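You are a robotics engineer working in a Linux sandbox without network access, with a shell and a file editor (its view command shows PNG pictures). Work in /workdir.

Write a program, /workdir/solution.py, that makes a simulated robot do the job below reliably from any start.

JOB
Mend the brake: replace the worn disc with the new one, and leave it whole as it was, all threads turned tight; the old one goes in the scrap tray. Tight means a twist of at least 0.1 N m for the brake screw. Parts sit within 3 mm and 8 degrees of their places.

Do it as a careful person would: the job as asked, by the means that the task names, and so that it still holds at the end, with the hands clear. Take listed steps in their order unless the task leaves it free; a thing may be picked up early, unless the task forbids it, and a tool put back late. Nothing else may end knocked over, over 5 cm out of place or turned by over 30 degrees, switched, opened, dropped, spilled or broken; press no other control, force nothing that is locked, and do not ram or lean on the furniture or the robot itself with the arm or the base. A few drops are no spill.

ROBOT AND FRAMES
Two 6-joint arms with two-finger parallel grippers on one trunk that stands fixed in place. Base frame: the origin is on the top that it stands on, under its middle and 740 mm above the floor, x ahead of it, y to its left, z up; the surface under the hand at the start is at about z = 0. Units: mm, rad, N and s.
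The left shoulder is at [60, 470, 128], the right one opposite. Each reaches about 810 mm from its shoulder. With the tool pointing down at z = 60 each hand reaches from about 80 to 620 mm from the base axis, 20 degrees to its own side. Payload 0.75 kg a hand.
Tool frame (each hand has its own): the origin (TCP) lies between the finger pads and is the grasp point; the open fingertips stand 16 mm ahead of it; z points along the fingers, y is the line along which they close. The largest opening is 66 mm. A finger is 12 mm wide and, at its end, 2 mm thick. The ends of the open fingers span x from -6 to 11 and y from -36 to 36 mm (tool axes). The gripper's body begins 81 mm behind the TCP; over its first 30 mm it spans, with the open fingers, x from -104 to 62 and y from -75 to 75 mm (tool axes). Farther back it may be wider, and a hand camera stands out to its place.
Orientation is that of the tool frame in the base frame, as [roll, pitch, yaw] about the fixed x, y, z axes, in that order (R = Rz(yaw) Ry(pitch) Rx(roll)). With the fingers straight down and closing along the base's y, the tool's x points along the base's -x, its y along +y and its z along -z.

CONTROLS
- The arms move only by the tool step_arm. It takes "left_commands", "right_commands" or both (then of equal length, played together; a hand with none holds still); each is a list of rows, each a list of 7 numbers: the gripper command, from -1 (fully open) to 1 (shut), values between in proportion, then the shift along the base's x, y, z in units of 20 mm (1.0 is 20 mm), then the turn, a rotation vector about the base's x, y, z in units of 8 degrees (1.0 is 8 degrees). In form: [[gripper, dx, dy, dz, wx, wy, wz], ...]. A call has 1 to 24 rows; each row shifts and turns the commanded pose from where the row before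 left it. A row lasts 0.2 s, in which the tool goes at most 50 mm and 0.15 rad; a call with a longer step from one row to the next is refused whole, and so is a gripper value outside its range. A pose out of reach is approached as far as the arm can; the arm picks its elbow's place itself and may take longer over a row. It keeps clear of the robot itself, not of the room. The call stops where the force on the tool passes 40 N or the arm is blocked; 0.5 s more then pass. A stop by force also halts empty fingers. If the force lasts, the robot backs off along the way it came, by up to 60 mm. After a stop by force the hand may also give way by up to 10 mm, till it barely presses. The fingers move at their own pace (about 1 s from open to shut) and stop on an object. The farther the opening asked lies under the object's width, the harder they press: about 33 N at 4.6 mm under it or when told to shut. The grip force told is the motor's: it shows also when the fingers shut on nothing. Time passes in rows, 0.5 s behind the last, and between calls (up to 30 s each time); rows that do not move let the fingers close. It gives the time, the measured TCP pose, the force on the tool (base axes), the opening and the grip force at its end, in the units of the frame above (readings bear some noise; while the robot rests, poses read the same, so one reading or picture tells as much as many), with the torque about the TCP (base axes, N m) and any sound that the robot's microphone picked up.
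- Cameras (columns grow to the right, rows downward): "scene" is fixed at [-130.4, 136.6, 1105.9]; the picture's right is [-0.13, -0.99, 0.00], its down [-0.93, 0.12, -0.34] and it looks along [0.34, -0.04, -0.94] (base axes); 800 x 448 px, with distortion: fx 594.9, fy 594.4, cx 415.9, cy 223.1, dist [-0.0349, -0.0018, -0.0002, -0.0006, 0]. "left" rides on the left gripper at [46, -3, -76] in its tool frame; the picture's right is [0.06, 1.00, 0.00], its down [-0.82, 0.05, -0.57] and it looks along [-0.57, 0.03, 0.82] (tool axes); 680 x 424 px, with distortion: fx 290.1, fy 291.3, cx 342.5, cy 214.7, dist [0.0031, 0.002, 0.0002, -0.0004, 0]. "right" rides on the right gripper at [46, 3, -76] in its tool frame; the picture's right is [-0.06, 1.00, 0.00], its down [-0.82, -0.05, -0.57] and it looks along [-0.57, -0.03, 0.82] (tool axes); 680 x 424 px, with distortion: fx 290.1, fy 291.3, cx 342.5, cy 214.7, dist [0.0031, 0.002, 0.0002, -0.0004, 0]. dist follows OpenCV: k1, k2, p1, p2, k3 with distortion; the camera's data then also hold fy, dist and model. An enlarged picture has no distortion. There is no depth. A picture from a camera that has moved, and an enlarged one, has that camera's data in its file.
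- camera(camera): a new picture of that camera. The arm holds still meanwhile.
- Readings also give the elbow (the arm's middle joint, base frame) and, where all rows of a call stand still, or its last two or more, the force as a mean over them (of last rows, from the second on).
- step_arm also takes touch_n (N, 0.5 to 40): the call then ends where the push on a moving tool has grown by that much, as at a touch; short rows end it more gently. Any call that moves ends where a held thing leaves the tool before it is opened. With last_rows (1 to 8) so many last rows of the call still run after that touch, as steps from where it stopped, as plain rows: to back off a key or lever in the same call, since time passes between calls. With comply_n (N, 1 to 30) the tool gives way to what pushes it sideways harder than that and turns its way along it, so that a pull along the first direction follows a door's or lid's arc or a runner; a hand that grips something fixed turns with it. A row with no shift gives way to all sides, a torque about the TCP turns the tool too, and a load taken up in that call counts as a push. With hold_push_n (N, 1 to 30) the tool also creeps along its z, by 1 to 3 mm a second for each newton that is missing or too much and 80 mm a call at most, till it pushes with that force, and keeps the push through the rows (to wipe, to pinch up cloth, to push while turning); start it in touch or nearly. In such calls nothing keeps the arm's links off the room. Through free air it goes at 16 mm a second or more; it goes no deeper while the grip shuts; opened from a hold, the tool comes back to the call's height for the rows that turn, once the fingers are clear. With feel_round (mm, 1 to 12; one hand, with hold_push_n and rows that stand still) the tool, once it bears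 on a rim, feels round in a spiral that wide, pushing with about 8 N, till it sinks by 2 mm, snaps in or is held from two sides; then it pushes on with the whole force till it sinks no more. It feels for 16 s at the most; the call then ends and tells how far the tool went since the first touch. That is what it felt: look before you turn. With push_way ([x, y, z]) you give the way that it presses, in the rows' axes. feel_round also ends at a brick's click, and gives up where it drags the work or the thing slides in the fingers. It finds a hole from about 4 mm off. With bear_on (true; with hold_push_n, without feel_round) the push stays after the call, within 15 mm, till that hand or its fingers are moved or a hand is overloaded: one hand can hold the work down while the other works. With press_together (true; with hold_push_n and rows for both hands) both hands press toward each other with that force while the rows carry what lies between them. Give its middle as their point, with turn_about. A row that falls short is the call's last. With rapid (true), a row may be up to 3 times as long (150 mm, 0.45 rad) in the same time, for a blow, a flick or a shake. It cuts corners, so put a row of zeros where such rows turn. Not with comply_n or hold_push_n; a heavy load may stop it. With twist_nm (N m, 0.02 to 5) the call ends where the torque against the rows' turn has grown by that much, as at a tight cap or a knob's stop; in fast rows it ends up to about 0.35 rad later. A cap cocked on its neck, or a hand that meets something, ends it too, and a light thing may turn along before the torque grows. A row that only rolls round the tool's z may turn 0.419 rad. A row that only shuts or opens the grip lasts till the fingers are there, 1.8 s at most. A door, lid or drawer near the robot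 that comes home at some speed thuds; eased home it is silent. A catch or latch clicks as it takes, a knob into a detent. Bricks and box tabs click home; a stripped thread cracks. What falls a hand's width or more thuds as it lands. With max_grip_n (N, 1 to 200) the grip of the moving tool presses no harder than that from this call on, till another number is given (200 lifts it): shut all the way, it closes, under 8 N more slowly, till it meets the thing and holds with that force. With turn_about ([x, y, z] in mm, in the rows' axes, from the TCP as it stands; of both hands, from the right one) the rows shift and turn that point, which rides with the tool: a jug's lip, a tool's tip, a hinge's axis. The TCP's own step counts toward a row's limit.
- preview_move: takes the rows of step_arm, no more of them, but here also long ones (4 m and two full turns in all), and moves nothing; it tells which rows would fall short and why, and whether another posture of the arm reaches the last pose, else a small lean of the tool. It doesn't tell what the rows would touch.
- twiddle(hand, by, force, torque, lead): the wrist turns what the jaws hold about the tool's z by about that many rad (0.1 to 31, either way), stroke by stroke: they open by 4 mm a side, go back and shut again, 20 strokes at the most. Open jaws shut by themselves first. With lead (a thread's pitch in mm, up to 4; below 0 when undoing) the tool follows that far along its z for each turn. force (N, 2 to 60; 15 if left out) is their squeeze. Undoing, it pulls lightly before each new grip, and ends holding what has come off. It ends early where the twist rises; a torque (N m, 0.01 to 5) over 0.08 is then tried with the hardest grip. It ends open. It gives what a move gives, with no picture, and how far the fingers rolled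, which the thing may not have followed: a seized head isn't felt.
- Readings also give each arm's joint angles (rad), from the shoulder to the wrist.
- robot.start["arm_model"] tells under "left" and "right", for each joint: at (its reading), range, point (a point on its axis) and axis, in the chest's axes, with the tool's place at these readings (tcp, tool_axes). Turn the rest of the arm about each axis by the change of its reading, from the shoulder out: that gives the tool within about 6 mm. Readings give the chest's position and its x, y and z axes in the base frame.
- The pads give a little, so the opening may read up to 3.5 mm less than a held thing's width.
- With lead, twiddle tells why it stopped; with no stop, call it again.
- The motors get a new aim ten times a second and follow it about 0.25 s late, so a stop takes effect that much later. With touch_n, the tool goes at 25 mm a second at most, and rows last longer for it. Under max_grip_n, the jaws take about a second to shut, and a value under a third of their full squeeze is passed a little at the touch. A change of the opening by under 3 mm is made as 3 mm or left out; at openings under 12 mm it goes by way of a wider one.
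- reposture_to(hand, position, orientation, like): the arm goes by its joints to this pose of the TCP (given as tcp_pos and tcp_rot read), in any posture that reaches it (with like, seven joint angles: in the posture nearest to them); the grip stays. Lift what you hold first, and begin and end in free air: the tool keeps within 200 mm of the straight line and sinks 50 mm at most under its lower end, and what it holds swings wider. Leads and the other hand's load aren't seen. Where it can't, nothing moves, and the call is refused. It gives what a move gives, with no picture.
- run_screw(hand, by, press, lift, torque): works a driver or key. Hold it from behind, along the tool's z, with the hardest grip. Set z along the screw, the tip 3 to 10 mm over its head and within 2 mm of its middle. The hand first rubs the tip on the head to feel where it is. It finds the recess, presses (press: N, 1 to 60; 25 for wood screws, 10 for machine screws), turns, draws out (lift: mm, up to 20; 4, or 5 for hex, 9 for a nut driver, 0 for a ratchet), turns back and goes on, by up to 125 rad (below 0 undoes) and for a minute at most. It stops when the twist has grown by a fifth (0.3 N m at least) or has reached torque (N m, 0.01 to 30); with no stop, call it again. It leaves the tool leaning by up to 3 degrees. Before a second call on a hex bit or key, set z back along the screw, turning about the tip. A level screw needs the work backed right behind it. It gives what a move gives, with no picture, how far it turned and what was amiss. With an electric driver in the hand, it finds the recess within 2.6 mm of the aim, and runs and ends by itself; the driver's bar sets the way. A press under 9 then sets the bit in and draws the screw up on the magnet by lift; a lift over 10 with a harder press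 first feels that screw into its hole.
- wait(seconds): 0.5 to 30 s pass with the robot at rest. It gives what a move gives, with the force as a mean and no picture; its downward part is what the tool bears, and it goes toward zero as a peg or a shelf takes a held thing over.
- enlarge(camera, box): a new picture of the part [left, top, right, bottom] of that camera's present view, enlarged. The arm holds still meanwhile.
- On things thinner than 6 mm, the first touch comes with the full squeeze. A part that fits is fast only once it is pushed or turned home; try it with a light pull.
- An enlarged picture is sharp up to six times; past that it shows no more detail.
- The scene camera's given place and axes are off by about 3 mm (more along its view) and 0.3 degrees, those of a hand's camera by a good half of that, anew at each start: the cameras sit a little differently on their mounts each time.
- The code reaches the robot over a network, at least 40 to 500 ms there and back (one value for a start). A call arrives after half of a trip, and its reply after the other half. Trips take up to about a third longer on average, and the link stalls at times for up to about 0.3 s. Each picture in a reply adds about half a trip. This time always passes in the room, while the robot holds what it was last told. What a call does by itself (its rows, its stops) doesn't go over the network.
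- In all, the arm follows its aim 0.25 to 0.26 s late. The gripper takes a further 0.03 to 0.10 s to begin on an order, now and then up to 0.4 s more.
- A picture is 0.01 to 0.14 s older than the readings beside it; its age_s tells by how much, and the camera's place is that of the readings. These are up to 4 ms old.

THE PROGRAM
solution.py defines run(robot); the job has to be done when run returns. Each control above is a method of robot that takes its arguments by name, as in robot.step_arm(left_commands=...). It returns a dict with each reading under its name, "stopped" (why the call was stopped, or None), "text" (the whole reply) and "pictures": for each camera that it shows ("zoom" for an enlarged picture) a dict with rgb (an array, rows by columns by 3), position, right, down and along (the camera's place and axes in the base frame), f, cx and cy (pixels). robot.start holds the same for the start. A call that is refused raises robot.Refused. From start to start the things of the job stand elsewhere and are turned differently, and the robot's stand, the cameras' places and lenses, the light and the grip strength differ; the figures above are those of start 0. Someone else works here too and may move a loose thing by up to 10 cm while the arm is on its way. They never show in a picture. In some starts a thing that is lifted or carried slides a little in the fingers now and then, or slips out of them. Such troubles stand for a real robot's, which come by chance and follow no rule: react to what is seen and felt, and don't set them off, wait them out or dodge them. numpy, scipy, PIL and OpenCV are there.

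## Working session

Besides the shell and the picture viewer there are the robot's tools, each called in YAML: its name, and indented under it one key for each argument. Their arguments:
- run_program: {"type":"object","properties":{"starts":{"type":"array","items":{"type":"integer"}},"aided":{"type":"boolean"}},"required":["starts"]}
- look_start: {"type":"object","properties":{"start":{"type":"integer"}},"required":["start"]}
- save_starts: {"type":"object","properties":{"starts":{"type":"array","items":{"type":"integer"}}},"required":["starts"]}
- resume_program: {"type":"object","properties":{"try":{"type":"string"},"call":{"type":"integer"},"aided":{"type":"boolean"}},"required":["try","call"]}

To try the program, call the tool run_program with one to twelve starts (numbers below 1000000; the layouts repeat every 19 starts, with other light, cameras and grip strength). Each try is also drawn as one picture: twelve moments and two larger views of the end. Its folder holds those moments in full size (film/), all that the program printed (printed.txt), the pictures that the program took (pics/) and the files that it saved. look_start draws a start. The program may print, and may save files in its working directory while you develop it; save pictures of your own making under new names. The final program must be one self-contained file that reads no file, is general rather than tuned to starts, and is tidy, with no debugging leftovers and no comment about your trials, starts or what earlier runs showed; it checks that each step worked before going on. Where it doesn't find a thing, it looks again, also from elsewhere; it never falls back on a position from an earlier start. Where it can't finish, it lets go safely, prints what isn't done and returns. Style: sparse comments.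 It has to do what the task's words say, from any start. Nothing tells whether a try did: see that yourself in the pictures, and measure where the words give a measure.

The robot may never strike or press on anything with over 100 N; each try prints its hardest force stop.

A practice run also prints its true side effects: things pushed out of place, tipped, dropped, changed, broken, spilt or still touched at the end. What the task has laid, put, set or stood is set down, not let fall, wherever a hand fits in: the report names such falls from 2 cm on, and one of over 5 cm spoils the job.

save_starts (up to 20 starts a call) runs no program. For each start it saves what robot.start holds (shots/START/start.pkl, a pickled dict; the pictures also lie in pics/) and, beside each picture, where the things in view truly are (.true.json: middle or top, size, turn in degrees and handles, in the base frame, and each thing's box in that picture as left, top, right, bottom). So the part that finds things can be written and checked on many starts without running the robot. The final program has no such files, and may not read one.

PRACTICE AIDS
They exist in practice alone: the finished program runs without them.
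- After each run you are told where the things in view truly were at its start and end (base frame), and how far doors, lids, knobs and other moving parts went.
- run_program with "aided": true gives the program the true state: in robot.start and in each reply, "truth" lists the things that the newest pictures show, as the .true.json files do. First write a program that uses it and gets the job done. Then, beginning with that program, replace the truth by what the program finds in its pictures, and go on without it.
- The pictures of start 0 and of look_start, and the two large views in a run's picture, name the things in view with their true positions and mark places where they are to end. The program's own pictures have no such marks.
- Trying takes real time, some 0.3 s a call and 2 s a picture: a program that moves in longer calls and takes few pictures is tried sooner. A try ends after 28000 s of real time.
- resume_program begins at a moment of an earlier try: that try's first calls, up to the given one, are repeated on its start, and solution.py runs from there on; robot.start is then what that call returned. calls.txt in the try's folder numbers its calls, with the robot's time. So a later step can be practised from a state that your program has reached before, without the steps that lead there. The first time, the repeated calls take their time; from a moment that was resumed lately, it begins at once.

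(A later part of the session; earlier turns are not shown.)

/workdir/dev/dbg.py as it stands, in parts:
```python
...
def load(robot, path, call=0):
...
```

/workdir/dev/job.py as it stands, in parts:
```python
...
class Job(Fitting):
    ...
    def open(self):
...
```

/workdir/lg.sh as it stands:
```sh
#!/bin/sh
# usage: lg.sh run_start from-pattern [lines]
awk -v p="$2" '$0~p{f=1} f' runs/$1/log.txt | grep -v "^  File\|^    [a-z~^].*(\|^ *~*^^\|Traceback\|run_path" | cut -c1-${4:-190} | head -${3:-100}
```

```bash
cd /workdir; cat > dev/t_off.py <<'E'
import pickle,glob,sys,numpy as np
sys.path.insert(0,'/tmp'); import importlib.util
np.set_printoptions(precision=0,suppress=True,linewidth=200)
class U(pickle.Unpickler):
    def find_class(self,m,n):
        try: return super().find_class(m,n)
        except Exception: return type(n,(),{})
for s in (38,39,41,46,52,55,56):
    for k in (1,2,4,6,7,8):
        try: st,arms,things,start=U(open(f'runs/065_start{s}/step{k}.pkl','rb')).load()
        except FileNotFoundError: continue
        print(s,k,*[a[0]['offset']*1000 for a in arms], *[a[0]['droop']*1000 for a in arms])
E
python dev/t_off.py; ls runs/065_start56/pics | head -8; ls runs/065_start56/pics | wc -l; ls runs/065_start56; cat runs/065_start56/pics/$(ls runs/065_start56/pics | grep json | sed -n 30p)
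```

```text
38 1 [ 16.  17. -34.  22.  12.  37.] [-30. -42.  53.  55.  41. -35.] [  0. -10.  -6.   0.  -2.   0.] [  0. -10.  -6.   0.  -2.   0.]
38 2 [ 16.  17. -34.  22.  12.  37.] [-27. -46.  54.  52.  41. -28.] [  0.  -8. -10.   1.  -3.  -1.] [  1. -16. -11.   0.   1.  -1.]
38 4 [ 13.  14. -31.  26.   7.  34.] [-29. -39.  49.  53.  47. -33.] [  3. -18.  -8.  -2.  10.  11.] [  3. -15. -11.   0.  -2.  -1.]
38 6 [ 13.  20. -45.  26.  17.  33.] [-26. -39.  44.  50.  46. -29.] [  2. -26.  -4.  -1.  -2.   5.] [ -0. -10.  -7.  -1.   5.   3.]
39 1 [-11. -38.  53.  43.  25. -23.] [ 47.  -1.   7. -34. -23.  40.] [  0. -10.  -6.   0.  -2.   0.] [  0. -10.  -6.   0.  -2.   0.]
41 1 [-29.  -4.  -6.  56.   9.  -2.] [ -9. -25.  27.  11. -18. -23.] [  0. -10.  -6.   0.  -2.   0.] [  0. -10.  -6.   0.  -2.   0.]
41 2 [-31. -10.  -7.  56.  11.  -7.] [ -9. -25.  27.  11. -18. -23.] [  1. -15.  -6.   5.  -3.  -5.] [ 1. -8. -7.  2.  0. -2.]
41 4 [-27.   4. -17.  54.  17.  -1.] [ -9. -25.  27.  11. -18. -23.] [-0. -4. -4. -2. -6.  1.] [  1. -10.  -5.   4.  -2.  -5.]
41 6 [-28.   6. -22.  59.  21.  -0.] [ -9. -25.  27.  11. -18. -23.] [  0. -17.  -7.   1.   1.   1.] [  1. -10.  -5.   4.  -2.  -5.]
41 7 [-29.   2. -19.  59.  17.   1.] [ -9. -25.  27.  11. -18. -23.] [ 0. -9. -4. -7.  7.  9.] [  1. -10.  -5.   4.  -2.  -5.]
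41 8 [-30. -14.  10.  53.  -8.  -2.] [ -9. -25.  27.  11. -18. -23.] [ -1.  -8. -16.   1.   5.   6.] [  5. -13.  -8.  -0.  -3.   1.]
46 1 [  3.   8. -13. -45.  44. -46.] [-22.  -8.   2.  42.  14.  -7.] [  0. -10.  -6.   0.  -2.   0.] [  0. -10.  -6.   0.  -2.   0.]
46 2 [  3.   8. -13. -45.  44. -46.] [-18.  -5.  -2.  37.  18.  -5.] [  0. -13.  -8.  -1.   0.   1.] [  3. -35.  17.   1.  -8.   2.]
46 4 [  2.  15. -23. -44.  55. -45.] [-29.   7. -20.  49.  36. -13.] [  0. -12.  -7.  -5.  -3.   0.] [ -4. -30.  17.   1.  -4.   2.]
46 6 [  2.  19. -34. -45.  61. -44.] [-22.   9. -21.  42.  44.  -3.] [ -2. -20. -11.   0.   4.   4.] [ -4. -10.  -5.  -3.  -1.  -1.]
46 7 [  1.  19. -35. -43.  62. -44.] [-22.   9. -21.  42.  44.  -3.] [ -2. -17.  -8.  -6.   2.   3.] [ -4. -10.  -5.  -3.  -1.  -1.]
46 8 [  1.  19. -35. -43.  62. -44.] [-31.  -7.  -4.  41.  21. -18.] [ -3. -16.  -9.  -2.  -0.   2.] [ -2. -11. -11.   0.   1. -10.]
52 1 [-17. -24.  33. -21.  12.  35.] [-23.  11. -25.  55.  11. -11.] [  0. -10.  -6.   0.  -2.   0.] [  0. -10.  -6.   0.  -2.   0.]
52 2 [-17. -32.  54. -16.   0.  24.] [-23.  11. -25.  55.  11. -11.] [  1. -23.  -2.  -0.  -3.   0.] [ 6. -9. -7.  3. -1.  1.]
52 4 [-17.   4. -15. -23.  51.  37.] [-23.  10. -21.  51.  13. -10.] [  1. -17.  -2.  -0.  -3.   0.] [  2. -14.  -3.  -6.  -0.  -3.]
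52 6 [-17. -13.  17. -20.  25.  29.] [-23.  18. -38.  56.  18.  -7.] [  1. -13.  -2.   3.  -3.  -2.] [  2. -25.  -0.   4.   1.  -3.]
55 1 [ -5. -31.  52.  -5. -33. -30.] [  6.  21. -24. -19. -11. -64.] [  0. -10.  -6.   0.  -2.   0.] [  0. -10.  -6.   0.  -2.   0.]
55 2 [ -5. -31.  52.  -5. -33. -30.] [  8.  27. -37. -23.  -2. -61.] [  1. -13. -10.   3.  -2.  -4.] [  0. -20.  -6.  -2.  -2.   2.]
55 4 [ -5. -31.  52.  -5. -33. -30.] [  6.  28. -30. -19.  -6. -63.] [  0. -13. -10.   1.  -1.   1.] [ -1. -13.  -5.  -8.   1.   6.]
55 6 [ -3. -25.  43.  -9. -22. -28.] [  5.  24. -31. -18.  -2. -62.] [  2. -20. -12.   2.   2.   2.] [ -1. -10.  -8.  -1.   4.   6.]
55 7 [ -3. -25.  43.  -9. -22. -28.] [  5.  32. -44. -19.   8. -63.] [  2. -20. -12.   2.   2.   2.] [  0. -14.  -8.  -7.   3.   3.]
55 8 [ -3. -25.  43.  -9. -22. -28.] [ -4.  12.   4. -15. -36. -80.] [  0. -11. -13.  -0.   1.   5.] [ -0. -10. -19.  -0.   9.   6.]
56 1 [  1.  17. -38.  -2.  28.   6.] [-24. -41.  62.  50. -12. -29.] [  0. -10.  -6.   0.  -2.   0.] [  0. -10.  -6.   0.  -2.   0.]
56 2 [  3.  20. -43.  -4.  33.   9.] [-21. -53.  79.  44. -23. -19.] [ -5. -11.  -4.  -2.  -1.  -2.] [ -1. -29.   5.  -1.  -3.  -5.]
000_left.json
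000_left.png
000_right.json
000_right.png
000_scene.json
000_scene.png
003_scene.json
003_scene.png
284
calls.txt
edge198.png
edge257.png
edge405.png
film
film.png
log.txt
moves.txt
pics
printed.txt
solution.py
step1.pkl
step2.pkl
step3.pkl
{"position": [180.9, -119.1, 331.1], "right": [-0.3586, -0.9318, -0.057], "down": [-0.6319, 0.1973, 0.7495], "along": [-0.6872, 0.3048, -0.6595], "f": 705.7, "cx": 668.8, "cy": 519.2, "age_s": 0.091}
```

```bash
cd /workdir; ./lg.sh 065_start54 "saved step2" 30 200; grep -a "TURNED\|hover\|RISE" runs/065_start54/log.txt | cut -c1-150 | tail -24; echo; ./lg.sh 065_start43 "saved step2" 22 200; echo; ./lg.sh 065_start41 "saved step7" 14 200;  echo; ./lg.sh 065_start42 "saved step1" 14 200
```

```text
saved step2 at 219 t 372.4
plan new disc 5.18 left lean 52 cam [ 0.62  0.22 -0.75] [13.19 94.91  4.  ]
plan new disc 5.18 left lean 52 cam [ 0.62  0.22 -0.75] [13.19 94.91  4.  ]
plan new disc 5.18 left lean 52 cam [ 0.62  0.22 -0.75] [132. 294.   8.]
plan new disc 5.18 left lean 52 cam [ 0.62  0.22 -0.75] [132. 294.   8.]
  fit new disc 0.95 140 [13.6  85.82 12.94] [ 0.42 -9.09  8.94] [ 6.08 -9.91  0.32]
plan new disc inf
TROUBLE laying the driver down the new disc is out of reach 402.4
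  fit motor 0.81 496 [151.89 -17.69  91.53] [ 1.13 -1.25  1.53] [-0.13 -0.01 -0.83]
  fit new disc 0.96 144 [13.71 94.56 -3.72] [  0.12  -0.94 -13.72] [ 2.34 -2.35 18.82]
plan new disc 5.18 left lean 52 cam [ 0.62  0.22 -0.75] [13.18 94.9   4.  ]
plan new disc 5.18 left lean 52 cam [ 0.62  0.22 -0.75] [13.18 94.9   4.  ]
plan new disc 5.18 left lean 52 cam [ 0.62  0.22 -0.75] [134. 286.   8.]
plan new disc 5.18 left lean 52 cam [ 0.62  0.22 -0.75] [134. 286.   8.]
  fit new disc 0.96 142 [13.79 85.63 12.95] [ 0.62 -9.27  8.95] [  5.93 -10.06   2.56]
plan new disc inf
TROUBLE laying the driver down the new disc is out of reach 433.6
  fit motor 0.80 488 [151.95 -17.68  91.52] [ 1.12 -1.27  1.52] [-0.13 -0.01 -0.83]
  fit new disc 0.96 144 [13.71 94.56 -3.66] [  0.09  -0.98 -13.66] [ 2.33 -2.32 20.47]
plan new disc 5.18 left lean 52 cam [ 0.62  0.22 -0.75] [13.18 94.9   4.  ]
plan new disc 5.18 left lean 52 cam [ 0.62  0.22 -0.75] [13.18 94.9   4.  ]
plan new disc 5.18 left lean 52 cam [ 0.62  0.22 -0.75] [136. 270.   8.]
plan new disc 5.18 left lean 52 cam [ 0.62  0.22 -0.75] [136. 270.   8.]
  fit new disc 0.97 145 [14.17 85.73 13.69] [ 0.99 -9.17  9.69] [  5.6  -10.36   6.33]
plan new disc inf
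TROUBLE laying the driver down the new disc is out of reach 465.0
  fit motor 0.80 490 [151.9  -17.64  91.75] [ 1.09 -1.19  1.75] [ -0.02   0.17 179.13]
  fit new disc 0.96 144 [13.71 94.57 -3.71] [  0.13  -0.95 -13.71] [ 2.3  -2.3  17.91]
plan new disc 5.18 left lean 52 cam [ 0.62  0.22 -0.75] [13.18 94.9   4.  ]
plan new disc 5.18 left lean 52 cam [ 0.62  0.22 -0.75] [13.18 94.9   4.  ]
hover tip [0.72 0.07 5.95] lean 0.9 166.2 screw 1 [0.   2.25 2.79] ([161.0, -47.0, 98.0], 72.0, 0)
TURNED -1 0.75 tip [ 0.66  0.38 -0.5 ] F [-1.5 -6.7 15.3] tw 0.03 roll -2.89 w 22.2 True None 173.2
hover tip [0.6  0.51 8.33] lean 0.6 182.5 screw 1 [0.   3.   3.72] ([161.0, -47.0, 99.0], -17.0, 0)
TURNED -1 0.75 tip [ 0.12  0.03 -0.56] F [-0.8 -1.4 18.3] tw 0.06 roll -2.89 w 22.2 True None 189.8
RISE 3.64 0.72 21 reckoned 3.75 ([161.0, -47.0, 100.0], -107.0, 0) 196.3
hover tip [-0.37 -0.41  6.3 ] lean 2.8 210.0 screw 1 [2.44 3.64 4.  ] ([161.0, -47.0, 100.0], -107.0, 0)
TURNED -1 0.5 tip [ 0.76  1.41 -0.82] F [-0.8 -8.2 16.8] tw 0.07 roll -2.89 w 22.2 True None 219.5
hover tip [-0.52  0.57  7.77] lean 2.5 226.4 screw 1 [2.44 4.   4.  ] ([162.0, -47.0, 100.0], 47.0, 0)
TURNED -1 0.5 tip [ 0.21  1.28 -0.12] F [-0.2 -2.8 16.7] tw 0.08 roll -2.90 w 22.2 True None 236.6
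hover tip [0.43 1.31 8.46] lean 7.9 257.9 screw -1 [0. 0. 0.] ([145.0, 19.0, 96.0], -76.0, 0)
TURNED -1 0.75 tip [ 1.29  1.66 -0.23] F [ 0.2 -6.  16.2] tw 0.05 roll -2.89 w 22.2 True None 264.9
hover tip [-0.36  0.13  6.02] lean 7.7 272.9 screw -1 [0.   0.75 0.93] ([145.0, 19.0, 97.0], -112.0, 0)
TURNED -1 0.75 tip [1.16 2.07 0.42] F [ -1.  -12.   15.2] tw 0.02 roll -2.90 w 22.2 True None 280.0
hover tip [0.   0.46 8.22] lean 7.8 286.3 screw -1 [0.   1.5  1.86] ([145.0, 19.0, 98.0], 158.0, 0)
TURNED -1 0.75 tip [1.02 1.8  0.92] F [ -0.6 -12.7  12.8] tw 0.05 roll -2.90 w 22.2 True None 293.3
hover tip [-0.48  0.46  9.12] lean 7.9 301.4 screw -1 [0.   2.25 2.79] ([145.0, 19.0, 98.0], 68.0, 0)
TURNED -1 0.75 tip [-1.81  0.98  2.73] F [-0.5 -6.1 12.6] tw 0.05 roll -2.90 w 22.2 True None 308.6
hover tip [ 0.25 -0.43  8.89] lean 7.3 319.8 screw -1 [0.   3.   3.72] ([145.0, 19.0, 98.0], 59.0, 0)
TURNED -1 0.75 tip [ 2.05 -0.1   2.05] F [ -1.2 -10.3  18.3] tw 0.04 roll -2.90 w 22.2 True None 326.8
RISE 4.89 0.74 20 reckoned 3.75 ([145.0, 19.0, 98.0], 76.0, 0) 334.0
hover tip [-0.64  0.14  6.85] lean 8.0 346.4 screw -1 [3.69 4.   4.  ] ([145.0, 19.0, 98.0], 76.0, 0)
TURNED -1 0.5 tip [-2.74  2.78 -1.45] F [ 0.5 -0.8 20.6] tw 0.05 roll -2.90 w 22.2 True None 356.1
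hover tip [-0.37  0.48  4.32] lean 7.8 359.7 screw -1 [3.69 4.   4.  ] ([145.0, 19.0, 99.0], 158.0, 0)
TURNED -1 0.5 tip [-2.98  3.56 -0.92] F [-0.8 -8.5 16.1] tw 0.06 roll -2.90 w 22.2 True None 370.1

saved step2 at 227 t 381.7
plan new disc 3.37 left lean 40 cam [ 0.74  0.16 -0.65] [ 18.64 146.44   7.76]
plan new disc 3.37 left lean 40 cam [ 0.74  0.16 -0.65] [ 18.64 146.44   7.76]
plan new disc 3.00 left lean 36 cam [-0.74 -0.3   0.59] [ 98. 152.   8.]
plan new disc 3.00 left lean 36 cam [-0.74 -0.3   0.59] [ 98. 152.   8.]
  fit new disc 0.99 145 [ 15.66 148.08  11.88] [-2.98  1.64  4.12] [-0.07 -0.94 -1.2 ]
  fit new disc 1.00 248 [ 15.09 147.32  13.26] [-0.57 -0.76  1.38] [-0.18 -0.04 -0.01]
take new disc [-0.41  0.38  0.75] [-0.49 -0.16  0.62] [-0.3  1.4  1.5] 418.5
   gripped 44.5 [-0.6   0.25  0.86] [-0.58 -0.19  0.69] [-0.8   2.31  1.64]
   lifted [ -0.74  -0.87 -12.01] [-0.01  0.2  -0.01] [-0.2  0.6 -5.2]
  fit new disc 1.00 244 [ 15.13 146.72  53.59] [-0.51 -0.64 -0.2 ] [ 0.11 -0.07  0.01]
TROUBLE laying the driver down the new disc slipped out of the hand 427.9
  fit motor 0.68 487 [164.13 -42.56  92.94] [ 2.13 -1.38  2.94] [ 0.95  0.25 -0.14]
  fit new disc 1.00 116 [100.04 148.78   4.56] [ 3.29 -0.35 -5.44] [-0.47  0.22 45.48]
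plan new disc 0.33 left lean 16 cam [-0.69 -0.67  0.28] [100.04 148.78   4.56]
  driver 1.00 67 1 [  4.41  -0.08 130.51   4.04  -0.33  16.01] roll 1 w 22.0 448.8
    held [  4.93  -0.07 131.     3.92  -0.35  16.5 ] roll -11
  driver 0.96 67 1 [-115.83   -2.38   77.34   -1.37   -2.44   74.29] roll 2 w 49.0 455.6
  driver 0.97 74 1 [-110.4    -0.53   39.36    4.01    0.02   34.81] roll -1 w 39.1 457.4
  gripping [ 0.55 -0.51 -1.11] [ 0.37 -0.5   0.61] [ 0.3 -2.  -2.4]
  driver 0.92 133 1 [-118.4     0.3     6.68   -3.98   -0.21   11.02] roll -1 w 26.2 464.9
  laid [-1.07  1.85  1.48] [0.33 0.3  0.3 ] [ 0.2 -0.7  1.2]

saved step7 at 431 t 665.9
pick right [  0. -44.] 31.526708147705016 3.3414915088814436
  driver 0.92 98 1 [-116.02    1.03   88.32   -1.56    1.5    85.25] roll 2 w 65.9 678.9
  driver 0.91 116 1 [-113.73   -0.45   43.09    0.77   -0.24   43.64] roll 3 w 32.1 681.5
       unsettled [-3.83 -1.39 -3.41] [ 0.87 -0.43 -0.19]
  gripping [-3.83 -1.39 -3.41] [ 0.87 -0.43 -0.19] [ 8.9 -6.6 26.1]
TROUBLE tightening the screws the driver was missed 685.6
    D = self.grip_driver(arm, D, H, opening)
  fit motor 0.77 568 [166.61  91.72  93.82] [-1.24  0.15  3.82] [ 0.83  0.12 -0.97]
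  fit driver 0.77 128 [  21.49 -278.31   41.73] [ 4.61  3.44 17.73] [ 1.7   2.97 14.1 ]
pick right [  0. -44.] 31.526708147705016 3.3414915088814436
  driver 0.92 98 1 [-117.85    3.92   84.54   -3.36    4.18   86.05] roll 0 w 65.6 705.6
  driver 0.91 116 1 [-113.15   -2.24   44.41    1.34   -1.3    43.75] roll 5 w 31.6 708.4
       unsettled [-3.16 -1.56 -3.07] [ 0.32 -0.6   0.02]

saved step1 at 21 t 35.0
pick left [  0. -18.] 33.454915028125264 9.275004338452502
  driver 0.39 29 7 [-71.19 -66.45 119.61  36.52 -29.08 130.23] roll 43 w 66.0 50.5
TROUBLE undoing the screws the driver is not where it should be 50.5
    D = self.grip_driver(arm, D, H, opening)
    D = D if reach is None else self.see_driver(arm, D, reach, 0, holder)
  fit motor 0.88 423 [123.24  15.9   92.67] [0.   0.15 2.67] [ 0.03 -0.05 28.83]
  fit driver 0.33 70 [148.23 245.77   3.98] [ 16.82  -3.67 -20.02] [-2.7   1.43  0.86]
  fit driver 0.41 103 [ 99.71 206.02  30.74] [ 3.59 10.17  6.74] [12.58  0.79 -0.66]
  fit driver 0.84 109 [113.89 281.37  25.45] [-12.2   -7.44   1.45] [167.03   6.81   4.29]
pick left [ 0. 14.] 33.79039052200166 10.0
  driver 1.00 109 1 [-113.45   -0.44   77.04    1.03    0.82   75.28] roll -3 w 66.0 86.2
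  driver 0.93 123 1 [-113.65    0.18   37.8     0.85   -0.48   38.45] roll 11 w 34.0 89.5
  gripping [-0.1  -0.48  0.86] [-1.12 -0.54  0.14] [-1.6  1.8  1.8]
```

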